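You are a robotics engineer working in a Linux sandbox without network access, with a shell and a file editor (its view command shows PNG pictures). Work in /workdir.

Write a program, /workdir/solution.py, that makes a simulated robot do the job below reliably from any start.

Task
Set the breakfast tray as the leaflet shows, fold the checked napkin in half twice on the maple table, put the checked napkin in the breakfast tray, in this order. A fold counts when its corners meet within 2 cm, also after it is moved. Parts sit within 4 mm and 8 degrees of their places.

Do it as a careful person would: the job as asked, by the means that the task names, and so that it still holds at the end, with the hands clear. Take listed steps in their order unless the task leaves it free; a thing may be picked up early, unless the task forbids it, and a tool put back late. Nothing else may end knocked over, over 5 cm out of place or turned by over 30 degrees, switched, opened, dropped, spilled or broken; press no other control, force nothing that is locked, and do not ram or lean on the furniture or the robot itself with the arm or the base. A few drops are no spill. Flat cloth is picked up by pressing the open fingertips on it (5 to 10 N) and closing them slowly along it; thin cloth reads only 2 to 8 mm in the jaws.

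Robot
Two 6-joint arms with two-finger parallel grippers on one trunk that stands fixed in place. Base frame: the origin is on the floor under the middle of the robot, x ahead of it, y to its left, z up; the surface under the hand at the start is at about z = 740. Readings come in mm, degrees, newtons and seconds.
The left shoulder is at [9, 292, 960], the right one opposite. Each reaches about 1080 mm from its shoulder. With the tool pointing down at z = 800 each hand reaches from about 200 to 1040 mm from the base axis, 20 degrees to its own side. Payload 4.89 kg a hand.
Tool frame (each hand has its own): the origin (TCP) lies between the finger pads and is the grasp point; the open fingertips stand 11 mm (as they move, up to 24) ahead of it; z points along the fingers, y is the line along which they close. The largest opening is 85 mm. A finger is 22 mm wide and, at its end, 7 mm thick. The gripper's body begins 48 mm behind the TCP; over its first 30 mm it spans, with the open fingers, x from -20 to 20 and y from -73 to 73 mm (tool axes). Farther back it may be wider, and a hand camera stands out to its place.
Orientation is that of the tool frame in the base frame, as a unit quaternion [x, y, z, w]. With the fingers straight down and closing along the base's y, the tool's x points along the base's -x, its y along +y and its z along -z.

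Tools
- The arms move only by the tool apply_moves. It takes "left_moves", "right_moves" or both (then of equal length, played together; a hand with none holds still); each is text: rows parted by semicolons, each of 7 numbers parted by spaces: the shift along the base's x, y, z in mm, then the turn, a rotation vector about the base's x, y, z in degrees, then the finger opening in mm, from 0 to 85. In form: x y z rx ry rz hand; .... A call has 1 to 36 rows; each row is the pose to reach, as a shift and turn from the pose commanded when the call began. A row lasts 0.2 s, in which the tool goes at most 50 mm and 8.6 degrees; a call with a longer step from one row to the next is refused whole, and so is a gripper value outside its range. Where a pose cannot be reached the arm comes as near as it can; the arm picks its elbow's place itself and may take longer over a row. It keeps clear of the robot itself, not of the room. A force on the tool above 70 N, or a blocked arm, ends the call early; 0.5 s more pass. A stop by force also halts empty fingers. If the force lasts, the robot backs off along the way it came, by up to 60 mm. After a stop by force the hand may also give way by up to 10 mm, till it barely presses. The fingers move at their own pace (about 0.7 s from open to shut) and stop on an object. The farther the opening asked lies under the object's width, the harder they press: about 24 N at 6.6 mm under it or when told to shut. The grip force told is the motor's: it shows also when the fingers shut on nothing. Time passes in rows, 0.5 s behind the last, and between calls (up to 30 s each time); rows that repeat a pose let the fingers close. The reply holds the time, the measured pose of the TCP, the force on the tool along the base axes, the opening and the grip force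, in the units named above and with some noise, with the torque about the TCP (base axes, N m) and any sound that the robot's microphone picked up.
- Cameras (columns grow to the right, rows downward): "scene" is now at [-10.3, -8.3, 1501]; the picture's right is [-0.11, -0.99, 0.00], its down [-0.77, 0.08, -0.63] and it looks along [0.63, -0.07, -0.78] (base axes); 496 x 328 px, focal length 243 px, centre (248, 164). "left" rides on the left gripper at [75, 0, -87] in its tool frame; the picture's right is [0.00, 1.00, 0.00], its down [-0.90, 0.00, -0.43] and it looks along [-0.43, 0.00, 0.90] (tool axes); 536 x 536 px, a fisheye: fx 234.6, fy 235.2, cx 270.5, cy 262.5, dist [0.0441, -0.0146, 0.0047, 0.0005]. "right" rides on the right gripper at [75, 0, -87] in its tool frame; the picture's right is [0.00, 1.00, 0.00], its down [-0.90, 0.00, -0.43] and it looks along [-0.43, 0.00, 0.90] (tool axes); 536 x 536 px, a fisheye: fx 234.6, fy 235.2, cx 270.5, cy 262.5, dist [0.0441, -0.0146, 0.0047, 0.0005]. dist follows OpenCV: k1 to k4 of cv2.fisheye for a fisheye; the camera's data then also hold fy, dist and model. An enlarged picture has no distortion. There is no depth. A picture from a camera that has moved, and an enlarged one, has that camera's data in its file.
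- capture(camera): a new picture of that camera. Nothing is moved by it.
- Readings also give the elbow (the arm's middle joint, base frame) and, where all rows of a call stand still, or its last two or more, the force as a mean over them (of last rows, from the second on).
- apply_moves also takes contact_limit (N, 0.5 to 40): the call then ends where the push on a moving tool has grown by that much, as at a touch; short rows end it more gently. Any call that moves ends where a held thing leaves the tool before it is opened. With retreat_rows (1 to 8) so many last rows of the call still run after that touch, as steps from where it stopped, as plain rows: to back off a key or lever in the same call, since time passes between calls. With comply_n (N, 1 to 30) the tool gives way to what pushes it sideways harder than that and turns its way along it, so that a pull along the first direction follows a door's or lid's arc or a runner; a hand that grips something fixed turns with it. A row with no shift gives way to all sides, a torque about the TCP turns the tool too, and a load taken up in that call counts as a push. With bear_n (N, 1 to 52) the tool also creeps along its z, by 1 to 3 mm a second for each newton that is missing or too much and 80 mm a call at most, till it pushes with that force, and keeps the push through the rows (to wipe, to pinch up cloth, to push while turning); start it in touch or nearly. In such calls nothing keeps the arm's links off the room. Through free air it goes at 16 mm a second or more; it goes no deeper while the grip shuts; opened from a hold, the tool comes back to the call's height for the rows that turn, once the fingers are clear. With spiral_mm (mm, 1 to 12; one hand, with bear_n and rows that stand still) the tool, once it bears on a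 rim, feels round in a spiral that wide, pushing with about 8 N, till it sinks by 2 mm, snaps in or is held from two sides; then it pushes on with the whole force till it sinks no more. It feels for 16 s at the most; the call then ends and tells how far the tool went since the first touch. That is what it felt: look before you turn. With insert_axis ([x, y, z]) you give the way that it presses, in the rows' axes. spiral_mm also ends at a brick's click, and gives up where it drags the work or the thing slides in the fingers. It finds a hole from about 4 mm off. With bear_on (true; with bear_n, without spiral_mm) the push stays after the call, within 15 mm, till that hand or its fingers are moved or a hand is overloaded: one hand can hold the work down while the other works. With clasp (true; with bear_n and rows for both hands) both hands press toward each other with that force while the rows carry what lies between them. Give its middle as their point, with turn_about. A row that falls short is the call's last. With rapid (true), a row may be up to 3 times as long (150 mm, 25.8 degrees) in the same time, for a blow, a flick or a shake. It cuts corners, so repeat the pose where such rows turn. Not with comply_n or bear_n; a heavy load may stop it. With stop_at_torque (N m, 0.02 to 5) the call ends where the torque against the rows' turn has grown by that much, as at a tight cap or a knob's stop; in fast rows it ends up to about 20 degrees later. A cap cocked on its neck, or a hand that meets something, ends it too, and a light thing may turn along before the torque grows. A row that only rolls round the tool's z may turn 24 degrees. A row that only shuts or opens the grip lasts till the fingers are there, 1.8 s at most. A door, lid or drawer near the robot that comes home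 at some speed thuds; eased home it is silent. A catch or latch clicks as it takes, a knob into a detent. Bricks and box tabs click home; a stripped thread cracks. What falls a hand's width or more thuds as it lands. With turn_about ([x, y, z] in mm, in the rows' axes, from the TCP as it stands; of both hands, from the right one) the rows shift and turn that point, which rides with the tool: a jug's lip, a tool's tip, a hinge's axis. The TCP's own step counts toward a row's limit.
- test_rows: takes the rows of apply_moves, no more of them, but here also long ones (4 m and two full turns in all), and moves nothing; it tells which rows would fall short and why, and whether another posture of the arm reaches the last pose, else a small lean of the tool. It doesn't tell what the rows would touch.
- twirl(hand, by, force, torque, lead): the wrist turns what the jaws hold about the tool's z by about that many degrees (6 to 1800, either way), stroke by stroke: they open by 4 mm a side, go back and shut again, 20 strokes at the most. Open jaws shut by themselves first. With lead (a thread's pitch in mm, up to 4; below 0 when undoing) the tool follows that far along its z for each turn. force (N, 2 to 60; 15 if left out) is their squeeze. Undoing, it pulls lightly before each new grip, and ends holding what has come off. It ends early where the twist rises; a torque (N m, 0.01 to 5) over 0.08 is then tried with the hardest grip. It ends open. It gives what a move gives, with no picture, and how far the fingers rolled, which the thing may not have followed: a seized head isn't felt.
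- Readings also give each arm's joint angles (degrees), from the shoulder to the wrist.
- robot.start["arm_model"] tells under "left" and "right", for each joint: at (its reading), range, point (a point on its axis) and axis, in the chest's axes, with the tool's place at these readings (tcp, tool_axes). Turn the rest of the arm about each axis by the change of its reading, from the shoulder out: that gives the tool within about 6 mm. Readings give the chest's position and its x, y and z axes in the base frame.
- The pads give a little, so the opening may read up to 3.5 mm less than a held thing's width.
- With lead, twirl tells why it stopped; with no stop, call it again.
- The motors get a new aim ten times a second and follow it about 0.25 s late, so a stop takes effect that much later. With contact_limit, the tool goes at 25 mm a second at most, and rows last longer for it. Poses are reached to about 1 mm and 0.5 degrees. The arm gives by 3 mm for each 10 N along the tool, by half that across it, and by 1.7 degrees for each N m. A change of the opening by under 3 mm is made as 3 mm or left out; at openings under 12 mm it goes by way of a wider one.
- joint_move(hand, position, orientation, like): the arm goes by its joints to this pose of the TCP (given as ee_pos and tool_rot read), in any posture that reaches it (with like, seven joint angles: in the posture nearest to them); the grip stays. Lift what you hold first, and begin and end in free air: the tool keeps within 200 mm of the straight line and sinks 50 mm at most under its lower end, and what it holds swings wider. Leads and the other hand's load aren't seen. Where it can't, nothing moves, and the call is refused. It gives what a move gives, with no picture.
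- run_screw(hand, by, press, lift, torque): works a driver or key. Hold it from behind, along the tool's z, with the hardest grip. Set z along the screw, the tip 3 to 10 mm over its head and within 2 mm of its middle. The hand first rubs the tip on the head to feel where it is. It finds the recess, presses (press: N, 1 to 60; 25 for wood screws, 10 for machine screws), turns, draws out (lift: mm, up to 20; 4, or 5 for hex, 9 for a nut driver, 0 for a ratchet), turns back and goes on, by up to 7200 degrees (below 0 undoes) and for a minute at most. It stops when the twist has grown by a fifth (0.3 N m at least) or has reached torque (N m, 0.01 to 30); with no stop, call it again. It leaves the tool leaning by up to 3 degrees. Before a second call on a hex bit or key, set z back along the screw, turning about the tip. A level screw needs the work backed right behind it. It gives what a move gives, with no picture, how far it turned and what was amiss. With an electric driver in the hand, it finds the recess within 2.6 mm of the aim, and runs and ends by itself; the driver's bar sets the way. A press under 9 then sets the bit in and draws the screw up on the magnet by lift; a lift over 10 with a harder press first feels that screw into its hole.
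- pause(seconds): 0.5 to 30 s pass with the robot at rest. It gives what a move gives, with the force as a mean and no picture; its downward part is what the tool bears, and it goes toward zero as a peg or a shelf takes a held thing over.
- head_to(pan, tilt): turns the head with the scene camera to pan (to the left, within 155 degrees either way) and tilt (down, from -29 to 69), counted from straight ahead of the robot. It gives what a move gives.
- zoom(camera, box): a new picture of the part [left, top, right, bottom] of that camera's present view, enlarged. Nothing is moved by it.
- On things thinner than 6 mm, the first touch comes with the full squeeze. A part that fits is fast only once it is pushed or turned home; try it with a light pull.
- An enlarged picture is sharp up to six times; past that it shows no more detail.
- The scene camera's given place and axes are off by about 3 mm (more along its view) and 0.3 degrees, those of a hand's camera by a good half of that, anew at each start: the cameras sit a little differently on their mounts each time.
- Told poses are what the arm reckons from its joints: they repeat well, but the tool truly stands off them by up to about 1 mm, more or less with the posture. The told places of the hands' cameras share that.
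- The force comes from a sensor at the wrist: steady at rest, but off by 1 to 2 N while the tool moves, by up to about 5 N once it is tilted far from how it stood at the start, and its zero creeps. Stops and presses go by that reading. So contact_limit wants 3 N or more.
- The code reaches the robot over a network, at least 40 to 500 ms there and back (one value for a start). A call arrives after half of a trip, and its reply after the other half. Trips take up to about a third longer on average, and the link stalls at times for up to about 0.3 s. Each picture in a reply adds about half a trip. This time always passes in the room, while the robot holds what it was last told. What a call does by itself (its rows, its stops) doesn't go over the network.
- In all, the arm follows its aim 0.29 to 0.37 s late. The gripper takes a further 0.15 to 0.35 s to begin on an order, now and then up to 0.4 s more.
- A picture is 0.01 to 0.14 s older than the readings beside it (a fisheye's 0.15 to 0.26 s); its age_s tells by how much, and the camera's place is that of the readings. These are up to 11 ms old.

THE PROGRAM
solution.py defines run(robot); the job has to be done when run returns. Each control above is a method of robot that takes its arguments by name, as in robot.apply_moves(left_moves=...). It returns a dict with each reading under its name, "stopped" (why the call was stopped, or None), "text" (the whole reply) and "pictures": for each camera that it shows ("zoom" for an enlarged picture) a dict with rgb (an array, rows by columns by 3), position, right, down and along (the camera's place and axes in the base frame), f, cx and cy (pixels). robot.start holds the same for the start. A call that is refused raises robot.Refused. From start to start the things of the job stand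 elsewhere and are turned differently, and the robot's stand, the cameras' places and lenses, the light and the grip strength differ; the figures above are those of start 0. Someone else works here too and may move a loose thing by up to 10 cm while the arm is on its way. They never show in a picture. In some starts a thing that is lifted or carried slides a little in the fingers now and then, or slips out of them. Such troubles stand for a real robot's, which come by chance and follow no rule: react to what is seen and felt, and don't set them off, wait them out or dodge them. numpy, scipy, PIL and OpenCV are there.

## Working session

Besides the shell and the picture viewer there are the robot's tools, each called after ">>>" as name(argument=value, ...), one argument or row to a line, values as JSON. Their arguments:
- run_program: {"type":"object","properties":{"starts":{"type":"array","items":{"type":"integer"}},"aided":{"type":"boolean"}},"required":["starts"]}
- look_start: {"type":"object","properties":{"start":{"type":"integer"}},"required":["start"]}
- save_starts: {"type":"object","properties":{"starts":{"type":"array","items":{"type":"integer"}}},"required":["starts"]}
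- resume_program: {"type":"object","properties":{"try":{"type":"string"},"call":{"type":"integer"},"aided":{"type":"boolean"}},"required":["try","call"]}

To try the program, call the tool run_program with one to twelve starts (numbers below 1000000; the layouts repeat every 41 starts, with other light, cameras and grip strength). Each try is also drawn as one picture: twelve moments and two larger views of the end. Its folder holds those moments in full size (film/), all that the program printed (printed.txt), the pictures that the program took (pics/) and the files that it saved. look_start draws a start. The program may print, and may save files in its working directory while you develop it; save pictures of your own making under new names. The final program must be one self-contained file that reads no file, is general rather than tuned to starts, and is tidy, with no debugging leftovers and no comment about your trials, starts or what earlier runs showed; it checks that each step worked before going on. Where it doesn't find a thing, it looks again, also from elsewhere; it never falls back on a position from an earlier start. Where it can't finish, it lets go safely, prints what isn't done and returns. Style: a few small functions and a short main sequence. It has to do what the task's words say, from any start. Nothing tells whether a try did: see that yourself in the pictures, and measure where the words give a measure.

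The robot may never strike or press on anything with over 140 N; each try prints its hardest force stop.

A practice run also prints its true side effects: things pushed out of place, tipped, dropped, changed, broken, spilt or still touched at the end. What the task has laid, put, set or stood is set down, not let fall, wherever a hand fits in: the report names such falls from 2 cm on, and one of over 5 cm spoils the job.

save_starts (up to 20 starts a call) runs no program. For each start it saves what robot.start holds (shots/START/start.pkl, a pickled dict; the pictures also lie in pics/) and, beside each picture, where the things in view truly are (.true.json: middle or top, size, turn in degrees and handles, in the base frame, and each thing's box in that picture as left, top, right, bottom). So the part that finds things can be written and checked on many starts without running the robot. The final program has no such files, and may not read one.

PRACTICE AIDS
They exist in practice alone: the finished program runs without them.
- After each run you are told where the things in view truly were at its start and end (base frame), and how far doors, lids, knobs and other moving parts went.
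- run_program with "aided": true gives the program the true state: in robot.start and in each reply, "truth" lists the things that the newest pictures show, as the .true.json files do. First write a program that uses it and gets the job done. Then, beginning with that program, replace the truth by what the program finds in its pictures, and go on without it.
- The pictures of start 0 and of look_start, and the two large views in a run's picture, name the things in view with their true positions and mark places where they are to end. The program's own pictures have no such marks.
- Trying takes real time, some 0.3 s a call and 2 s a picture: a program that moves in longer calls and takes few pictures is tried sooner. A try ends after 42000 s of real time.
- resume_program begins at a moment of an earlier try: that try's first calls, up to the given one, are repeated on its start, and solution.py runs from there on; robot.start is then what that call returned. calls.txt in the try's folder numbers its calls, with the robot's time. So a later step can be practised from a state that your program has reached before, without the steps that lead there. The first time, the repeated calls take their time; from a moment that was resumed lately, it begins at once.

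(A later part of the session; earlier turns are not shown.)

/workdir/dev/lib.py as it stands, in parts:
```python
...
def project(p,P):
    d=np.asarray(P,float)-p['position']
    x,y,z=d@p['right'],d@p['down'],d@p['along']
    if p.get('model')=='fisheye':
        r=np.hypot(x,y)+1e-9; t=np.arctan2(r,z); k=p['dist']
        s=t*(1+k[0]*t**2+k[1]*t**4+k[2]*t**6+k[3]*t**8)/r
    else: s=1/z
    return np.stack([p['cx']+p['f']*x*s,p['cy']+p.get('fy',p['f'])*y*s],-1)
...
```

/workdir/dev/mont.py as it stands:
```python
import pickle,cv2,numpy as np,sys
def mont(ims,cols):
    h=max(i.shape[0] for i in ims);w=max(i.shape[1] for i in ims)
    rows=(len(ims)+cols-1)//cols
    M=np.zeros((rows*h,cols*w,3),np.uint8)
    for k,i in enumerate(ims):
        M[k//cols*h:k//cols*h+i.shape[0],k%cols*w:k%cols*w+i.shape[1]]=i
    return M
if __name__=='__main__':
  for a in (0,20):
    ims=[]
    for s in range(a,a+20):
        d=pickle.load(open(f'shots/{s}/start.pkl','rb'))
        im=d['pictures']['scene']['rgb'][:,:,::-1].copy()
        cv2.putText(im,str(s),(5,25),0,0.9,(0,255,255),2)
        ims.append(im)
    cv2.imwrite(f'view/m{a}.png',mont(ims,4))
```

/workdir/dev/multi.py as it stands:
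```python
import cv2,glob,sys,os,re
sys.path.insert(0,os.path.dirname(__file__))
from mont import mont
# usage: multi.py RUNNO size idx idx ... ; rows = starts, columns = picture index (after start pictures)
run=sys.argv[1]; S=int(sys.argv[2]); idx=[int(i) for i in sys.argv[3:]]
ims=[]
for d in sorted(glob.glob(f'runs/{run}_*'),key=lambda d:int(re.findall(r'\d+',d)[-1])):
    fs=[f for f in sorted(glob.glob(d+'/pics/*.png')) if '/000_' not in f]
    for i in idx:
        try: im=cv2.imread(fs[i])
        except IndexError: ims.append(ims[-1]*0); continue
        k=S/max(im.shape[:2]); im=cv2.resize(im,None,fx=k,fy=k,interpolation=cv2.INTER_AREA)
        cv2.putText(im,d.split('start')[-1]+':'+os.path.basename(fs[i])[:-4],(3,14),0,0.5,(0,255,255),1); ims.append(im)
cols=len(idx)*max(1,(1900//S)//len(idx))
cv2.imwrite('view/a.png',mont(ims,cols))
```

>>> run_program(
  starts=[2,3,4,6,9,11,13,20,23,29],
  aided=true,
)

```text
start 2: the program ran to its end; ended at 74 s after 25 calls; force stops 0; side effects: none; picture: runs/006_start2/film.png
truly, at the start (base frame, mm): breakfast tray middle [817.0, -522.0, 751.0], turned 79.0 degrees; egg cup middle [722.0, 178.0, 766.0], turned -89.0 degrees; boiled egg middle [832.0, 181.0, 772.0], turned -89.0 degrees; egg cup middle [723.0, 98.0, 766.0], turned -89.0 degrees; boiled egg middle [833.0, 101.0, 772.0], turned -89.0 degrees; small salt shaker middle [638.0, 96.0, 772.0], turned -89.0 degrees; small pepper shaker middle [637.0, 176.0, 772.0], turned -89.0 degrees; checked napkin middle [761.0, -177.0, 762.0], its own corners [[813.0, -115.0, 762.0], [802.0, -260.0, 741.0], [806.0, -260.0, 741.0], [689.0, -119.0, 741.0]], 21% lying open; maple table top [722.0, -40.0, 740.0], turned -90.0 degrees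; breakfast tray top [855.0, -530.0, 745.0], turned 79.0 degrees; grey side tray middle [742.0, 178.0, 749.0], turned -89.0 degrees
truly, at the end (base frame, mm): breakfast tray middle [817.0, -522.0, 751.0], turned 79.0 degrees; egg cup middle [722.0, 178.0, 766.0], turned -89.0 degrees; boiled egg middle [832.0, 181.0, 772.0], turned -89.0 degrees; egg cup middle [723.0, 98.0, 766.0], turned -89.0 degrees; boiled egg middle [833.0, 101.0, 772.0], turned -89.0 degrees; small salt shaker middle [638.0, 96.0, 772.0], turned -89.0 degrees; small pepper shaker middle [637.0, 176.0, 772.0], turned -89.0 degrees; checked napkin middle [786.0, -227.0, 755.0], its own corners [[848.0, -162.0, 767.0], [826.0, -312.0, 741.0], [818.0, -326.0, 743.0], [716.0, -157.0, 750.0]], 23% lying open; maple table top [722.0, -40.0, 740.0], turned -90.0 degrees; breakfast tray top [855.0, -530.0, 745.0], turned 79.0 degrees; teal t-shirt middle [705.0, 500.0, 777.0], its own corners (two of the hem, then the upper outer ends) [[623.0, 490.0, 746.0], [693.0, 504.0, 745.0], [752.0, 402.0, 745.0], [647.0, 574.0, 745.0]], the middle of its top edge [794.0, 474.0, 746.0], 20% lying open; small white wash tub middle [707.0, 485.0, 782.0], turned -90.0 degrees
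1 0 k 2 w 0.0 0.0 hang [403. 426. 426. 419.] open 0.23 t 24.3 251
1 1 k 2 w 0.0 0.0 hang [400. 425. 423. 416.] open 0.23 t 51.1 476
1 2 k 2 w 0.0 0.0 hang [399. 425. 423. 416.] open 0.23 t 73.4 645

start 3: the program ran to its end; ended at 76 s after 25 calls; force stops 0; side effects: none; picture: runs/006_start3/film.png
truly, at the start (base frame, mm): breakfast tray middle [852.0, -486.0, 751.0], turned -94.0 degrees; egg cup middle [714.0, 206.0, 766.0], turned -87.0 degrees; boiled egg middle [824.0, 214.0, 772.0], turned -87.0 degrees; egg cup middle [719.0, 126.0, 766.0], turned -87.0 degrees; boiled egg middle [829.0, 134.0, 772.0], turned -87.0 degrees; small salt shaker middle [634.0, 121.0, 772.0], turned -87.0 degrees; small pepper shaker middle [629.0, 201.0, 772.0], turned -87.0 degrees; checked napkin middle [672.0, -176.0, 761.0], its own corners [[764.0, -171.0, 743.0], [698.0, -241.0, 741.0], [706.0, -264.0, 748.0], [556.0, -110.0, 741.0]], 25% lying open; maple table top [722.0, -40.0, 740.0], turned -90.0 degrees; breakfast tray top [813.0, -483.0, 745.0], turned -94.0 degrees; grey side tray middle [734.0, 207.0, 749.0], turned -87.0 degrees
truly, at the end (base frame, mm): breakfast tray middle [852.0, -486.0, 751.0], turned -94.0 degrees; egg cup middle [714.0, 206.0, 766.0], turned -87.0 degrees; boiled egg middle [824.0, 214.0, 772.0], turned -87.0 degrees; egg cup middle [719.0, 126.0, 766.0], turned -87.0 degrees; boiled egg middle [829.0, 134.0, 772.0], turned -87.0 degrees; small salt shaker middle [634.0, 121.0, 772.0], turned -87.0 degrees; small pepper shaker middle [629.0, 201.0, 772.0], turned -87.0 degrees; checked napkin middle [465.0, -69.0, 747.0], its own corners [[478.0, -89.0, 741.0], [460.0, -230.0, 741.0], [484.0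, -83.0, 741.0], [466.0, 83.0, 750.0]], 62% lying open; maple table top [722.0, -40.0, 740.0], turned -90.0 degrees; breakfast tray top [813.0, -483.0, 745.0], turned -94.0 degrees; teal t-shirt middle [706.0, 499.0, 777.0], its own corners (two of the hem, then the upper outer ends) [[623.0, 490.0, 746.0], [693.0, 504.0, 745.0], [752.0, 402.0, 745.0], [647.0, 574.0, 745.0]], the middle of its top edge [794.0, 474.0, 746.0], 20% lying open; small white wash tub middle [707.0, 485.0, 782.0], turned -90.0 degrees; grey side tray middle [734.0, 207.0, 749.0], turned -87.0 degrees
1 0 k 3 w 1.5 1.5 hang [271. 352. 204.  14.] open 0.52 t 26.1 409
1 1 k 1 w 1.5 1.5 hang [258.  34. 268. 394.] open 0.57 t 53.4 709
1 2 k 3 w 1.9 1.9 hang [249. 366. 244.  33.] open 0.62 t 74.9 913

start 4: the program ran to its end; ended at 82 s after 25 calls; force stops 0; side effects: none; picture: runs/006_start4/film.png
truly, at the start (base frame, mm): breakfast tray middle [866.0, -555.0, 751.0], turned 88.0 degrees; egg cup middle [718.0, 153.0, 766.0], turned -91.0 degrees; boiled egg middle [828.0, 153.0, 772.0], turned -91.0 degrees; egg cup middle [717.0, 73.0, 766.0], turned -91.0 degrees; boiled egg middle [827.0, 73.0, 772.0], turned -91.0 degrees; small salt shaker middle [632.0, 74.0, 772.0], turned -91.0 degrees; small pepper shaker middle [633.0, 154.0, 772.0], turned -91.0 degrees; checked napkin middle [811.0, -218.0, 762.0], its own corners [[839.0, -160.0, 744.0], [849.0, -270.0, 741.0], [836.0, -302.0, 765.0], [739.0, -212.0, 744.0]], 21% lying open; maple table top [722.0, -90.0, 740.0], turned -90.0 degrees; breakfast tray top [905.0, -556.0, 745.0], turned 88.0 degrees; teal t-shirt middle [706.0, 449.0, 777.0], its own corners (two of the hem, then the upper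 outer ends) [[623.0, 440.0, 746.0], [693.0, 454.0, 745.0], [752.0, 352.0, 745.0], [647.0, 524.0, 745.0]], the middle of its top edge [794.0, 424.0, 746.0], 20% lying open; small white wash tub middle [707.0, 435.0, 782.0], turned -90.0 degrees
truly, at the end (base frame, mm): breakfast tray middle [866.0, -555.0, 751.0], turned 88.0 degrees; egg cup middle [718.0, 153.0, 766.0], turned -91.0 degrees; boiled egg middle [828.0, 153.0, 772.0], turned -91.0 degrees; egg cup middle [717.0, 73.0, 766.0], turned -91.0 degrees; boiled egg middle [827.0, 73.0, 772.0], turned -91.0 degrees; small salt shaker middle [632.0, 74.0, 772.0], turned -91.0 degrees; small pepper shaker middle [633.0, 154.0, 772.0], turned -91.0 degrees; checked napkin middle [459.0, -128.0, 745.0], its own corners [[633.0, -166.0, 741.0], [465.0, 35.0, 761.0], [499.0, -189.0, 741.0], [392.0, -272.0, 741.0]], 67% lying open; maple table top [722.0, -90.0, 740.0], turned -90.0 degrees; breakfast tray top [905.0, -556.0, 745.0], turned 88.0 degrees; teal t-shirt middle [706.0, 449.0, 777.0], its own corners (two of the hem, then the upper outer ends) [[623.0, 440.0, 746.0], [693.0, 454.0, 745.0], [752.0, 352.0, 745.0], [647.0, 524.0, 745.0]], the middle of its top edge [794.0, 424.0, 746.0], 20% lying open; small white wash tub middle [707.0, 435.0, 782.0], turned -90.0 degrees
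1 0 k 2 w 3.2 2.4 hang [267.  49. 221. 342.] open 0.5 t 27.5 400
1 1 k 3 w 2.0 2.0 hang [246. 385. 252.  32.] open 0.61 t 53.0 683
1 2 k 1 w 2.0 2.0 hang [268.  33. 263. 374.] open 0.67 t 81.5 987

start 6: the program ran to its end; ended at 84 s after 25 calls; force stops 0; side effects: none; picture: runs/006_start6/film.png
truly, at the start (base frame, mm): breakfast tray middle [862.0, -451.0, 751.0], turned 80.0 degrees; egg cup middle [734.0, 235.0, 766.0], turned -91.0 degrees; boiled egg middle [844.0, 235.0, 772.0], turned -91.0 degrees; egg cup middle [733.0, 155.0, 766.0], turned -91.0 degrees; boiled egg middle [843.0, 155.0, 772.0], turned -91.0 degrees; small salt shaker middle [648.0, 156.0, 772.0], turned -91.0 degrees; small pepper shaker middle [649.0, 236.0, 772.0], turned -91.0 degrees; checked napkin middle [700.0, -134.0, 762.0], its own corners [[771.0, -73.0, 741.0], [723.0, -185.0, 741.0], [722.0, -200.0, 765.0], [624.0, -43.0, 741.0]], 24% lying open; maple table top [722.0, 10.0, 740.0], turned -90.0 degrees; breakfast tray top [900.0, -458.0, 745.0], turned 80.0 degrees; grey side tray middle [754.0, 235.0, 749.0], turned -91.0 degrees
truly, at the end (base frame, mm): breakfast tray middle [862.0, -451.0, 751.0], turned 80.0 degrees; egg cup middle [734.0, 235.0, 766.0], turned -91.0 degrees; boiled egg middle [844.0, 235.0, 772.0], turned -91.0 degrees; egg cup middle [733.0, 155.0, 766.0], turned -91.0 degrees; boiled egg middle [843.0, 155.0, 772.0], turned -91.0 degrees; small salt shaker middle [648.0, 156.0, 772.0], turned -91.0 degrees; small pepper shaker middle [649.0, 236.0, 772.0], turned -91.0 degrees; checked napkin middle [487.0, 18.0, 747.0], its own corners [[559.0, -163.0, 746.0], [383.0, -43.0, 743.0], [448.0, 120.0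, 758.0], [405.0, -27.0, 741.0]], 44% lying open; maple table top [722.0, 10.0, 740.0], turned -90.0 degrees; breakfast tray top [900.0, -458.0, 745.0], turned 80.0 degrees; teal t-shirt middle [706.0, 549.0, 777.0], its own corners (two of the hem, then the upper outer ends) [[623.0, 540.0, 746.0], [693.0, 554.0, 745.0], [752.0, 452.0, 745.0], [647.0, 624.0, 745.0]], the middle of its top edge [794.0, 524.0, 746.0], 20% lying open; small white wash tub middle [707.0, 535.0, 782.0], turned -90.0 degrees; grey side tray middle [754.0, 235.0, 749.0], turned -91.0 degrees
0 0 k 3 w 0.0 0.0 hang [417. 417. 397. 417.] open 0.27 t 26.5 275
0 1 k 0 w 2.2 2.2 hang [ 19. 260. 373. 226.] open 0.4 t 50.2 565
0 2 k 2 w 1.9 1.9 hang [372. 252.  12. 248.] open 0.44 t 83.6 880

start 9: the program ran to its end; ended at 92 s after 25 calls; force stops 0; side effects: none; picture: runs/006_start9/film.png
truly, at the start (base frame, mm): breakfast tray middle [733.0, -459.0, 751.0], turned -94.0 degrees; egg cup middle [718.0, 161.0, 766.0], turned -90.0 degrees; boiled egg middle [828.0, 163.0, 772.0], turned -90.0 degrees; egg cup middle [719.0, 81.0, 766.0], turned -90.0 degrees; boiled egg middle [829.0, 83.0, 772.0], turned -90.0 degrees; small salt shaker middle [634.0, 81.0, 772.0], turned -90.0 degrees; small pepper shaker middle [633.0, 161.0, 772.0], turned -90.0 degrees; checked napkin middle [753.0, -158.0, 761.0], its own corners [[817.0, -106.0, 741.0], [792.0, -219.0, 741.0], [754.0, -272.0, 751.0], [666.0, -86.0, 741.0]], 29% lying open; maple table top [722.0, -90.0, 740.0], turned -90.0 degrees; breakfast tray top [694.0, -456.0, 745.0], turned -94.0 degrees; grey side tray middle [738.0, 161.0, 749.0], turned -90.0 degrees; small white wash tub middle [707.0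, 435.0, 782.0], turned -90.0 degrees; teal t-shirt middle [705.0, 450.0, 777.0], its own corners (two of the hem, then the upper outer ends) [[623.0, 440.0, 746.0], [693.0, 454.0, 745.0], [752.0, 352.0, 745.0], [647.0, 524.0, 745.0]], the middle of its top edge [794.0, 424.0, 746.0], 20% lying open
truly, at the end (base frame, mm): breakfast tray middle [733.0, -459.0, 751.0], turned -94.0 degrees; egg cup middle [718.0, 161.0, 766.0], turned -90.0 degrees; boiled egg middle [828.0, 163.0, 772.0], turned -90.0 degrees; egg cup middle [719.0, 81.0, 766.0], turned -90.0 degrees; boiled egg middle [829.0, 83.0, 772.0], turned -90.0 degrees; small salt shaker middle [634.0, 81.0, 772.0], turned -90.0 degrees; small pepper shaker middle [633.0, 161.0, 772.0], turned -90.0 degrees; checked napkin middle [431.0, -67.0, 745.0], its own corners [[297.0, -230.0, 747.0], [554.0, -94.0, 741.0], [478.0, 5.0, 750.0], [539.0, -133.0, 741.0]], 44% lying open; maple table top [722.0, -90.0, 740.0], turned -90.0 degrees; breakfast tray top [694.0, -456.0, 745.0], turned -94.0 degrees; teal t-shirt middle [705.0, 450.0, 777.0], its own corners (two of the hem, then the upper outer ends) [[623.0, 440.0, 746.0], [693.0, 454.0, 745.0], [752.0, 352.0, 745.0], [647.0, 524.0, 745.0]], the middle of its top edge [794.0, 424.0, 746.0], 20% lying open; small white wash tub middle [707.0, 435.0, 782.0], turned -90.0 degrees
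0 0 k 2 w 2.0 2.3 hang [381. 252.   9. 272.] open 0.34 t 33.3 411
0 1 k 0 w 2.0 2.0 hang [ 12. 259. 378. 246.] open 0.34 t 60.2 691
0 2 k 2 w 2.0 2.0 hang [352. 230.  22. 266.] open 0.44 t 91.1 1065

start 11: the program ran to its end; ended at 79 s after 25 calls; force stops 0; side effects: none; picture: runs/006_start11/film.png
truly, at the start (base frame, mm): breakfast tray middle [806.0, -638.0, 751.0], turned 89.0 degrees; egg cup middle [764.0, 35.0, 766.0], turned -92.0 degrees; boiled egg middle [874.0, 32.0, 772.0], turned -92.0 degrees; egg cup middle [761.0, -45.0, 766.0], turned -92.0 degrees; boiled egg middle [871.0, -48.0, 772.0], turned -92.0 degrees; small salt shaker middle [676.0, -42.0, 772.0], turned -92.0 degrees; small pepper shaker middle [679.0, 38.0, 772.0], turned -92.0 degrees; checked napkin middle [797.0, -260.0, 762.0], its own corners [[848.0, -210.0, 741.0], [825.0, -326.0, 743.0], [836.0, -344.0, 741.0], [732.0, -249.0, 741.0]], 22% lying open; maple table top [772.0, -190.0, 740.0], turned -90.0 degrees; breakfast tray top [845.0, -638.0, 745.0], turned 89.0 degrees; grey side tray middle [784.0, 34.0, 749.0], turned -92.0 degrees
truly, at the end (base frame, mm): breakfast tray middle [806.0, -638.0, 751.0], turned 89.0 degrees; egg cup middle [764.0, 35.0, 766.0], turned -92.0 degrees; boiled egg middle [874.0, 32.0, 772.0], turned -92.0 degrees; egg cup middle [761.0, -45.0, 766.0], turned -92.0 degrees; boiled egg middle [871.0, -48.0, 772.0], turned -92.0 degrees; small salt shaker middle [676.0, -42.0, 772.0], turned -92.0 degrees; small pepper shaker middle [679.0, 38.0, 772.0], turned -92.0 degrees; checked napkin middle [507.0, -105.0, 749.0], its own corners [[550.0, -158.0, 741.0], [543.0, -14.0, 752.0], [453.0,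 -265.0, 744.0], [581.0, -51.0, 742.0]], 28% lying open; maple table top [772.0, -190.0, 740.0], turned -90.0 degrees; breakfast tray top [845.0, -638.0, 745.0], turned 89.0 degrees; teal t-shirt middle [756.0, 349.0, 777.0], its own corners (two of the hem, then the upper outer ends) [[673.0, 340.0, 746.0], [743.0, 354.0, 745.0], [802.0, 252.0, 745.0], [697.0, 424.0, 745.0]], the middle of its top edge [844.0, 323.0, 746.0], 20% lying open; small white wash tub middle [757.0, 335.0, 782.0], turned -90.0 degrees
0 0 k 2 w 2.0 1.5 hang [356. 272.  16. 210.] open 0.31 t 27.8 439
0 1 k 0 w 6.8 0.0 hang [185. 172. 182. 185.] open 0.32 t 50.5 707
0 2 k 0 w 4.4 2.0 hang [ 87.  23. 274.  79.] open 0.28 t 78.8 1130

start 13: the program ran to its end; ended at 90 s after 25 calls; force stops 0; side effects: none; picture: runs/006_start13/film.png
truly, at the start (base frame, mm): breakfast tray middle [687.0, -573.0, 751.0], turned -94.0 degrees; egg cup middle [769.0, 100.0, 766.0], turned -92.0 degrees; boiled egg middle [879.0, 97.0, 772.0], turned -92.0 degrees; egg cup middle [766.0, 20.0, 766.0], turned -92.0 degrees; boiled egg middle [876.0, 17.0, 772.0], turned -92.0 degrees; small salt shaker middle [681.0, 23.0, 772.0], turned -92.0 degrees; small pepper shaker middle [684.0, 103.0, 772.0], turned -92.0 degrees; checked napkin middle [835.0, -255.0, 762.0], its own corners [[903.0, -227.0, 754.0], [853.0, -318.0, 741.0], [863.0, -338.0, 741.0], [762.0, -228.0, 741.0]], 21% lying open; maple table top [772.0, -140.0, 740.0], turned -90.0 degrees; breakfast tray top [648.0, -570.0, 745.0], turned -94.0 degrees; grey side tray middle [789.0, 99.0, 749.0], turned -92.0 degrees
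truly, at the end (base frame, mm): breakfast tray middle [687.0, -573.0, 751.0], turned -94.0 degrees; egg cup middle [769.0, 100.0, 766.0], turned -92.0 degrees; boiled egg middle [879.0, 97.0, 772.0], turned -92.0 degrees; egg cup middle [766.0, 20.0, 766.0], turned -92.0 degrees; boiled egg middle [876.0, 17.0, 772.0], turned -92.0 degrees; small salt shaker middle [681.0, 23.0, 772.0], turned -92.0 degrees; small pepper shaker middle [684.0, 103.0, 772.0], turned -92.0 degrees; checked napkin middle [510.0, -175.0, 746.0], its own corners [[678.0, -217.0, 741.0], [522.0, -10.0, 759.0], [548.0, -196.0, 743.0], [451.0, -315.0, 741.0]], 64% lying open; maple table top [772.0, -140.0, 740.0], turned -90.0 degrees; breakfast tray top [648.0, -570.0, 745.0], turned -94.0 degrees; teal t-shirt middle [755.0, 400.0, 777.0], its own corners (two of the hem, then the upper outer ends) [[673.0, 390.0, 746.0], [743.0, 404.0, 745.0], [802.0, 302.0, 745.0], [697.0, 474.0, 745.0]], the middle of its top edge [844.0, 374.0, 746.0], 20% lying open; small white wash tub middle [757.0, 385.0, 782.0], turned -90.0 degrees
1 0 k 2 w 5.5 3.3 hang [125.  51.  40. 220.] open 0.3 t 30.4 537
1 1 k 3 w 1.9 1.9 hang [259. 381. 254.  31.] open 0.56 t 58.1 837
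1 2 k 1 w 1.9 1.9 hang [260.  31. 256. 378.] open 0.64 t 89.1 1192

start 20: the program ran to its end; ended at 68 s after 25 calls; force stops 0; side effects: none; picture: runs/006_start20/film.png
truly, at the start (base frame, mm): breakfast tray middle [710.0, -597.0, 751.0], turned -74.0 degrees; egg cup middle [787.0, 80.0, 766.0], turned -90.0 degrees; boiled egg middle [897.0, 81.0, 772.0], turned -90.0 degrees; egg cup middle [787.0, 0.0, 766.0], turned -90.0 degrees; boiled egg middle [897.0, 1.0, 772.0], turned -90.0 degrees; small salt shaker middle [702.0, 0.0, 772.0], turned -90.0 degrees; small pepper shaker middle [702.0, 80.0, 772.0], turned -90.0 degrees; checked napkin middle [789.0, -221.0, 759.0], its own corners [[846.0, -169.0, 769.0], [819.0, -269.0, 741.0], [825.0, -319.0, 741.0], [702.0, -149.0, 741.0]], 26% lying open; maple table top [772.0, -140.0, 740.0], turned -90.0 degrees; breakfast tray top [673.0, -608.0, 745.0], turned -74.0 degrees; grey side tray middle [807.0, 80.0, 749.0], turned -90.0 degrees
truly, at the end (base frame, mm): breakfast tray middle [710.0, -597.0, 751.0], turned -74.0 degrees; egg cup middle [787.0, 80.0, 766.0], turned -90.0 degrees; boiled egg middle [897.0, 81.0, 772.0], turned -90.0 degrees; egg cup middle [787.0, 0.0, 766.0], turned -90.0 degrees; boiled egg middle [897.0, 1.0, 772.0], turned -90.0 degrees; small salt shaker middle [702.0, 0.0, 772.0], turned -90.0 degrees; small pepper shaker middle [702.0, 80.0, 772.0], turned -90.0 degrees; checked napkin middle [500.0, 35.0, 754.0], its own corners [[504.0, -152.0, 741.0], [446.0, 79.0, 743.0], [442.0, 149.0, 741.0], [530.0, 82.0, 741.0]], 33% lying open; maple table top [772.0, -140.0, 740.0], turned -90.0 degrees; breakfast tray top [673.0, -608.0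, 745.0], turned -74.0 degrees; teal t-shirt middle [755.0, 400.0, 777.0], its own corners (two of the hem, then the upper outer ends) [[673.0, 390.0, 746.0], [743.0, 404.0, 745.0], [802.0, 302.0, 745.0], [697.0, 474.0, 745.0]], the middle of its top edge [844.0, 374.0, 746.0], 20% lying open; small white wash tub middle [757.0, 385.0, 782.0], turned -90.0 degrees
1 0 k 3 w 1.9 1.9 hang [222. 318. 212.  72.] open 0.56 t 24.4 388
1 1 k 1 w 1.9 1.9 hang [250.  31. 248. 334.] open 0.59 t 44.1 599
1 2 k 2 w 0.4 0.0 hang [403. 401. 403. 403.] open 0.33 t 67.8 777

start 23: the program ran to its end; ended at 74 s after 25 calls; force stops 0; side effects: none; picture: runs/006_start23/film.png
truly, at the start (base frame, mm): breakfast tray middle [794.0, -478.0, 751.0], turned 90.0 degrees; egg cup middle [770.0, 73.0, 766.0], turned -87.0 degrees; boiled egg middle [880.0, 80.0, 772.0], turned -87.0 degrees; egg cup middle [774.0, -7.0, 766.0], turned -87.0 degrees; boiled egg middle [884.0, 0.0, 772.0], turned -87.0 degrees; small salt shaker middle [689.0, -11.0, 772.0], turned -87.0 degrees; small pepper shaker middle [685.0, 69.0, 772.0], turned -87.0 degrees; checked napkin middle [768.0, -175.0, 763.0], its own corners [[834.0, -137.0, 772.0], [792.0, -246.0, 742.0], [809.0, -256.0, 741.0], [688.0, -139.0, 741.0]], 21% lying open; maple table top [772.0, -140.0, 740.0], turned -90.0 degrees; breakfast tray top [833.0, -478.0, 745.0], turned 90.0 degrees; teal t-shirt middle [756.0, 399.0, 777.0], its own corners (two of the hem, then the upper outer ends) [[673.0, 390.0, 746.0], [743.0, 404.0, 745.0], [802.0, 302.0, 745.0], [697.0, 474.0, 745.0]], the middle of its top edge [844.0, 373.0, 746.0], 20% lying open; small white wash tub middle [757.0, 385.0, 782.0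], turned -90.0 degrees
truly, at the end (base frame, mm): breakfast tray middle [794.0, -478.0, 751.0], turned 90.0 degrees; egg cup middle [770.0, 73.0, 766.0], turned -87.0 degrees; boiled egg middle [880.0, 80.0, 772.0], turned -87.0 degrees; egg cup middle [774.0, -7.0, 766.0], turned -87.0 degrees; boiled egg middle [884.0, 0.0, 772.0], turned -87.0 degrees; small salt shaker middle [689.0, -11.0, 772.0], turned -87.0 degrees; small pepper shaker middle [685.0, 69.0, 772.0], turned -87.0 degrees; checked napkin middle [515.0, -255.0, 746.0], its own corners [[464.0, -300.0, 765.0], [464.0, -304.0, 741.0], [635.0, -146.0, 741.0], [473.0, -117.0, 741.0]], 48% lying open; maple table top [772.0, -140.0, 740.0], turned -90.0 degrees; breakfast tray top [833.0, -478.0, 745.0], turned 90.0 degrees; teal t-shirt middle [756.0, 399.0, 777.0], its own corners (two of the hem, then the upper outer ends) [[673.0, 390.0, 746.0], [743.0, 404.0, 745.0], [802.0, 302.0, 745.0], [697.0, 474.0, 745.0]], the middle of its top edge [844.0, 373.0, 746.0], 20% lying open; small white wash tub middle [757.0, 385.0, 782.0], turned -90.0 degrees
1 0 k 0 w 3.5 3.5 hang [ 27. 194. 265. 184.] open 0.35 t 29.0 474
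1 1 k 2 w 1.6 1.6 hang [266. 166.  84. 222.] open 0.25 t 49.1 693
1 2 k 0 w 2.7 1.9 hang [ 76. 128. 298. 304.] open 0.48 t 73.5 1046

start 29: the program ran to its end; ended at 78 s after 25 calls; force stops 0; side effects: none; picture: runs/006_start29/film.png
truly, at the start (base frame, mm): breakfast tray middle [868.0, -621.0, 751.0], turned 74.0 degrees; egg cup middle [719.0, 91.0, 766.0], turned -91.0 degrees; boiled egg middle [829.0, 91.0, 772.0], turned -91.0 degrees; egg cup middle [718.0, 11.0, 766.0], turned -91.0 degrees; boiled egg middle [828.0, 11.0, 772.0], turned -91.0 degrees; small salt shaker middle [633.0, 11.0, 772.0], turned -91.0 degrees; small pepper shaker middle [634.0, 91.0, 772.0], turned -91.0 degrees; checked napkin middle [693.0, -296.0, 762.0], its own corners [[765.0, -246.0, 755.0], [718.0, -354.0, 741.0], [667.0, -410.0, 745.0], [631.0, -209.0, 741.0]], 26% lying open; maple table top [722.0, -140.0, 740.0], turned -90.0 degrees; breakfast tray top [905.0, -632.0, 745.0], turned 74.0 degrees; grey side tray middle [739.0, 90.0, 749.0], turned -91.0 degrees; small white wash tub middle [707.0, 385.0, 782.0], turned -90.0 degrees; teal t-shirt middle [705.0, 400.0, 777.0], its own corners (two of the hem, then the upper outer ends) [[623.0, 390.0, 746.0], [693.0, 404.0, 745.0], [752.0, 302.0, 745.0], [647.0, 474.0, 745.0]], the middle of its top edge [794.0, 374.0, 746.0], 20% lying open
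truly, at the end (base frame, mm): breakfast tray middle [868.0, -621.0, 751.0], turned 74.0 degrees; egg cup middle [719.0, 91.0, 766.0], turned -91.0 degrees; boiled egg middle [829.0, 91.0, 772.0], turned -91.0 degrees; egg cup middle [718.0, 11.0, 766.0], turned -91.0 degrees; boiled egg middle [828.0, 11.0, 772.0], turned -91.0 degrees; small salt shaker middle [633.0, 11.0, 772.0], turned -91.0 degrees; small pepper shaker middle [634.0, 91.0, 772.0], turned -91.0 degrees; checked napkin middle [455.0, -135.0, 747.0], its own corners [[534.0, -295.0, 745.0], [401.0, -148.0, 741.0], [457.0, -32.0, 768.0], [497.0, -210.0, 764.0]], 35% lying open; maple table top [722.0, -140.0, 740.0], turned -90.0 degrees; breakfast tray top [905.0, -632.0, 745.0], turned 74.0 degrees; teal t-shirt middle [705.0, 400.0, 777.0], its own corners (two of the hem, then the upper outer ends) [[623.0, 390.0, 746.0], [693.0, 404.0, 745.0], [752.0, 302.0, 745.0], [647.0, 474.0, 745.0]], the middle of its top edge [794.0, 374.0, 746.0], 20% lying open; small white wash tub middle [707.0, 385.0, 782.0], turned -90.0 degrees
0 0 k 2 w 1.9 1.9 hang [379. 238.  14. 266.] open 0.5 t 24.7 358
0 1 k 0 w 1.9 1.9 hang [  5. 257. 361. 264.] open 0.3 t 52.5 669
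0 2 k 2 w 1.9 1.9 hang [367. 249.  12. 244.] open 0.35 t 78.0 899
```

```bash
cd /workdir; python3 dev/multi.py 006 320 0 1 2 3 4 5; ls runs/006_start2
```

```text
calls.txt
film
film.png
log.pkl
pics
printed.txt
solution.py
```

```bash
cd /workdir; cat >> dev/lib.py <<'E'
def ortho(p,centre,half,z=740,res=1.0):
    """top view as the robot sees it: up = +x, left = +y"""
    n=int(2*half/res); a=half-(np.arange(n)+0.5)*res
    P=np.stack(np.broadcast_arrays(centre[0]+a[:,None],centre[1]+a[None,:],float(z)),-1)
    uv=project(p,P).astype(np.float32)
    return cv2.remap(np.ascontiguousarray(p['rgb']),uv[...,0]-0.5,uv[...,1]-0.5,cv2.INTER_LINEAR)
E
cat > dev/util.py <<'E'
import json,glob,cv2,numpy as np,pickle,re,sys,os
sys.path.insert(0,os.path.dirname(__file__))
from mont import mont
def load(f):
    p={k:(np.array(v) if isinstance(v,list) else v) for k,v in json.load(open(f[:-4]+'.json')).items()}
    p['rgb']=cv2.imread(f)[:,:,::-1].copy(); return p
def runs(no): return sorted(glob.glob(f'runs/{no}_*'),key=lambda d:int(re.findall(r'\d+',d)[-1]))
def pics(d): return [f for f in sorted(glob.glob(d+'/pics/*.png')) if '/000_' not in f]
def label(im,t): cv2.putText(im,str(t),(3,14),0,0.5,(255,255,0),1); return im
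def save(ims,cols,name='a'): cv2.imwrite(f'view/{name}.png',mont(ims,cols)[:,:,::-1])
E
cat > /tmp/v.py <<'E'
import sys; sys.path.insert(0,'dev')
from util import *; from lib import *
ims=[]
for d in runs('006'):
    if d.endswith('start2'): continue
    L=[l for l in pickle.load(open(d+'/log.pkl','rb')) if l[0]=='laid']
    for f,l in zip(pics(d)[1::2],L):
        p=load(f); c=np.array(l[2]['centre']); im=ortho(p,c,200,742,1.05)
        for k,q in enumerate(l[2]['own_corners']):
            u=((200-(q[1]-c[1]))/1.05,(200-(q[0]-c[0]))/1.05); cv2.circle(im,(int(u[0]),int(u[1])),3,(255,0,0),-1)
        ims.append(label(im,d[9:]))
save(ims,5)
E
python3 /tmp/v.py
```

```text
(no output)
```

View /workdir/view/a.png

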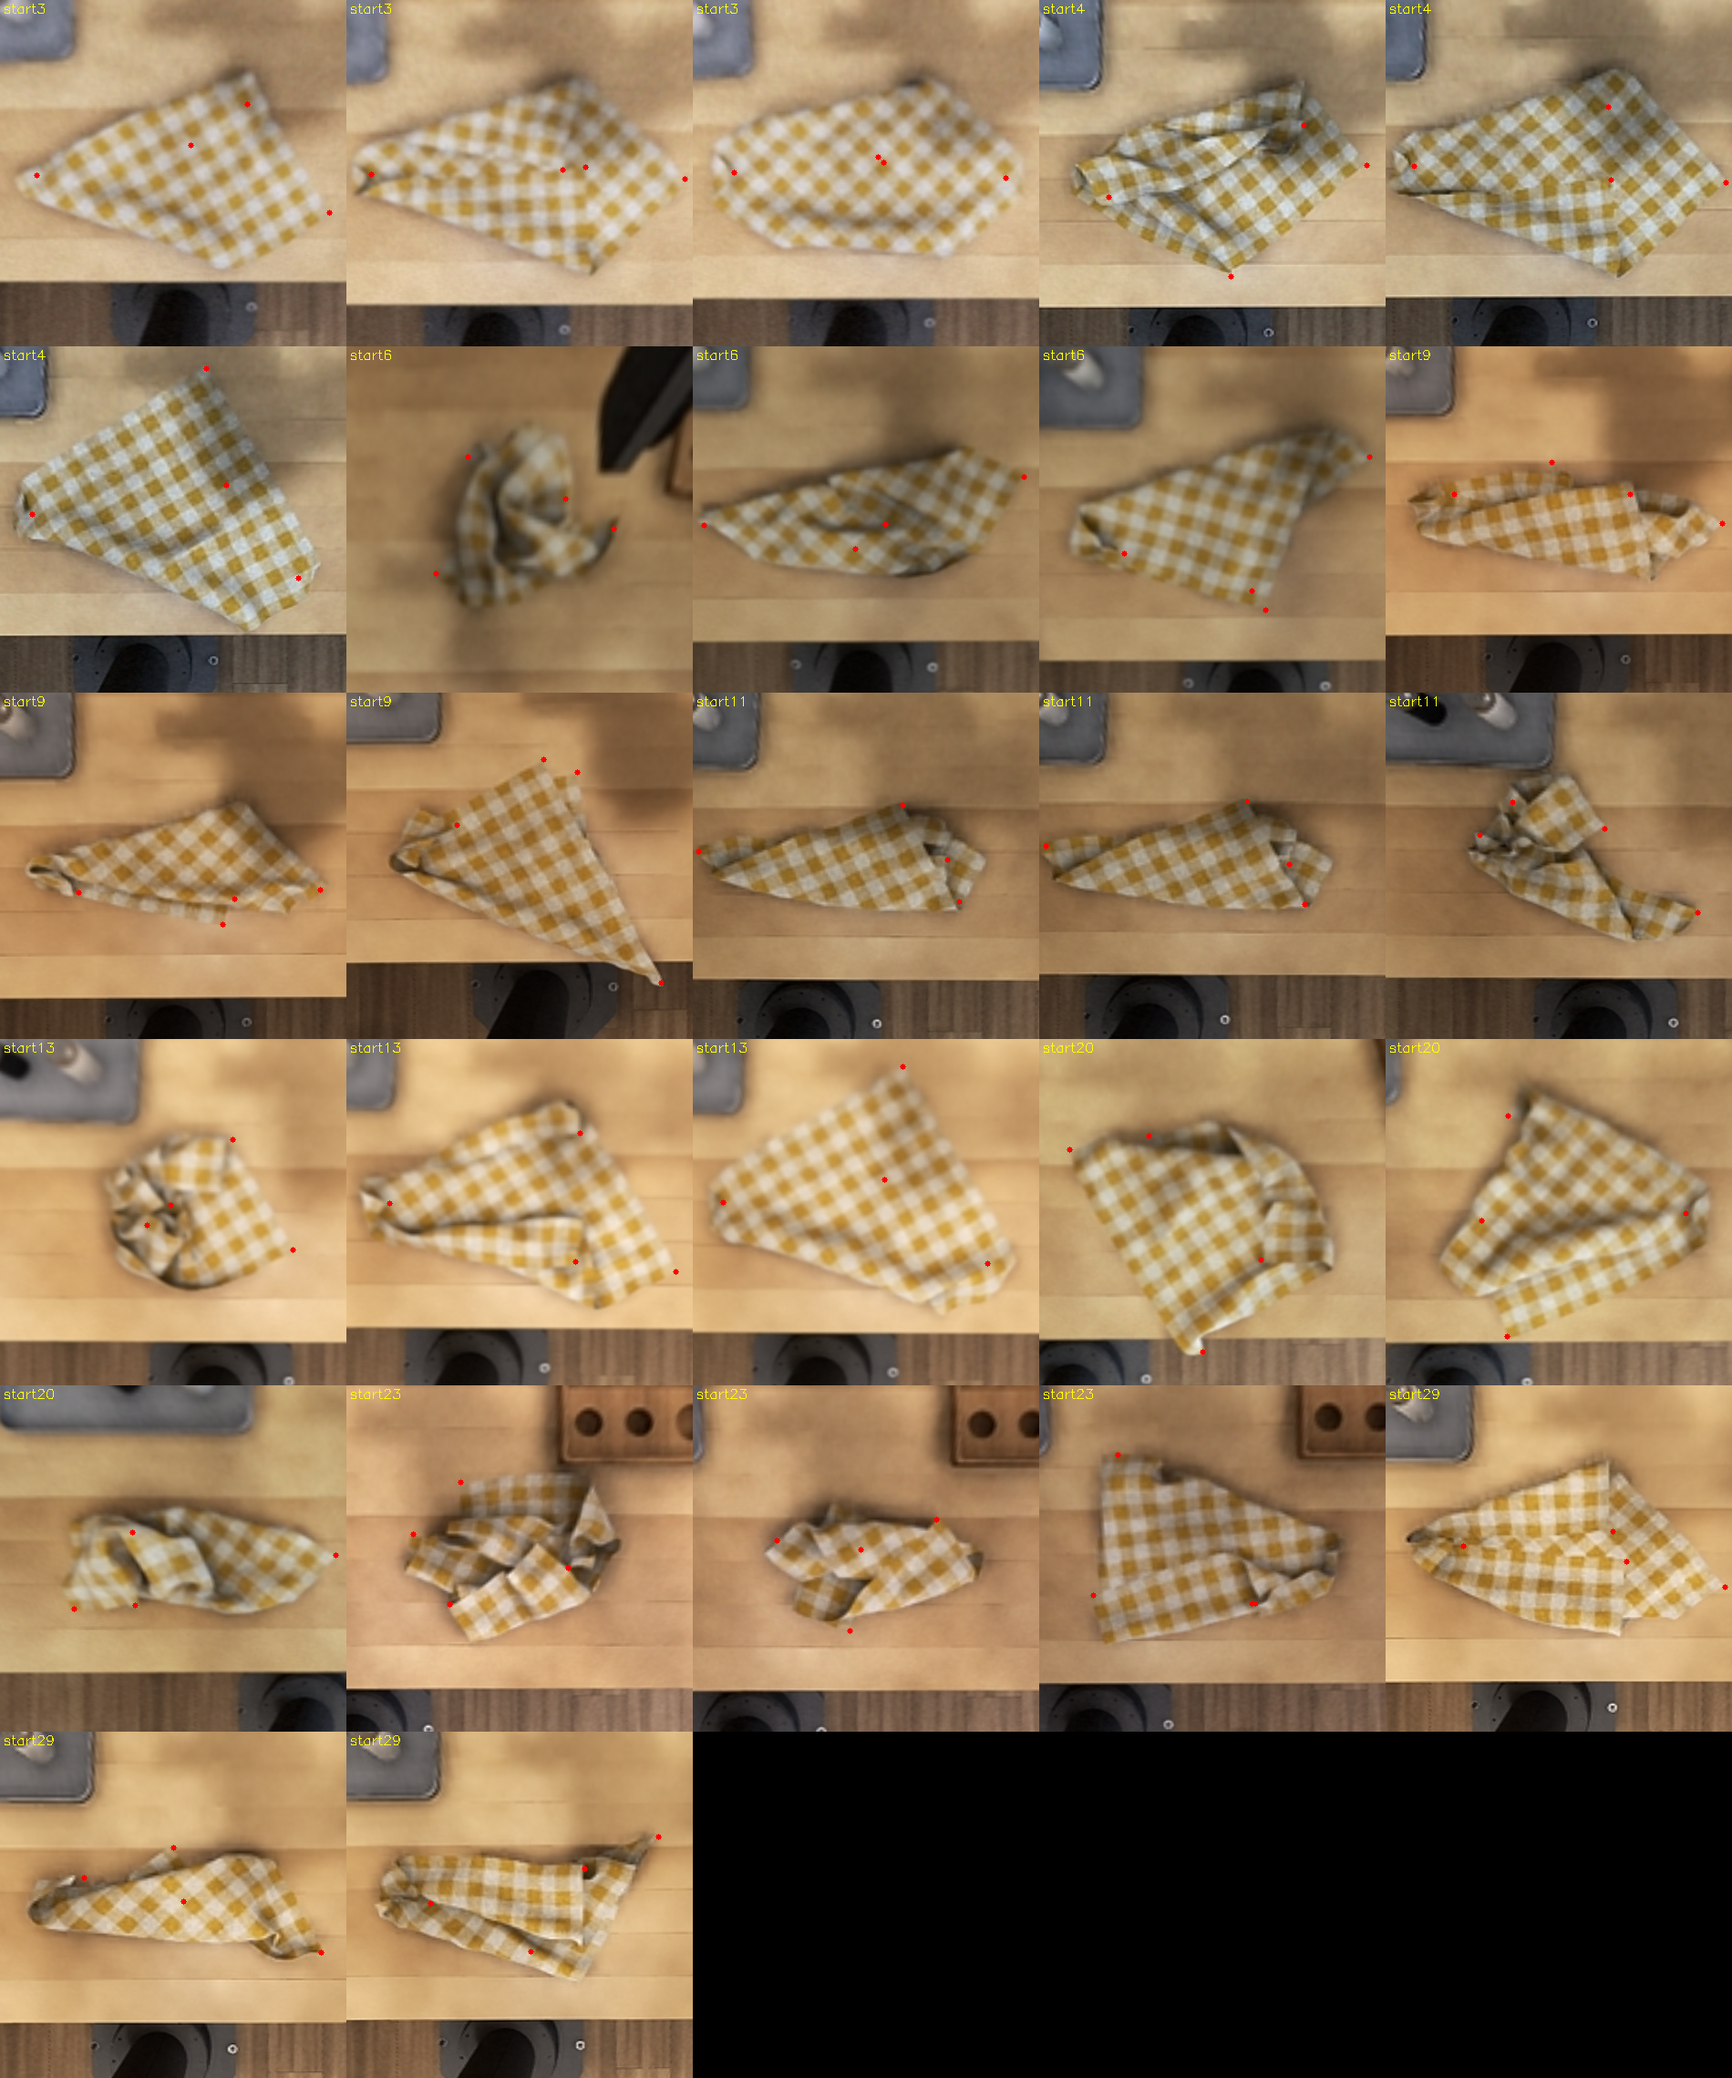

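```bash
cd /workdir
cat > /tmp/v.py <<'E'
import sys; sys.path.insert(0,'dev')
from util import *; from lib import *
ims=[]
for d in runs('006'):
    if d.endswith('start2'): continue
    L=[l for l in pickle.load(open(d+'/log.pkl','rb')) if l[0]=='laid']
    for f,l in list(zip(pics(d)[1::2],L))[2:]:
        p=load(f); c=np.array(l[2]['centre']); im=ortho(p,c,200,742,1.25)
        g=np.log(cv2.GaussianBlur(im.astype(np.float32),(0,0),1.0)+3)
        u=g[...,0]-g[...,1]; v=g[...,1]-g[...,2]
        u0,v0=np.median(u),np.median(v)
        H=np.histogram2d(u.ravel(),v.ravel(),320,[[-.2,.6],[-.2,1.4]])[0]
        H=np.clip(np.log1p(H)*50,0,255).astype(np.uint8)
        w=(u-u0)-0.2*(v-v0)
        W=np.clip(128+w*700,0,255).astype(np.uint8)
        print(d,p['f'],round(u0,2),round(v0,2))
        ims+=[label(im,d[9:]),cv2.merge([W]*3),cv2.merge([H]*3)]
save(ims,6)
E
python3 /tmp/v.py
```

```text
runs/006_start3 125.0 0.14 0.22
runs/006_start4 125.0 0.11 0.21
runs/006_start6 125.0 0.19 0.33
runs/006_start9 125.0 0.25 0.38
runs/006_start11 125.0 0.22 0.34
runs/006_start13 125.0 0.18 0.32
runs/006_start20 125.0 0.18 0.34
runs/006_start23 125.0 0.24 0.32
runs/006_start29 125.0 0.2 0.34
```

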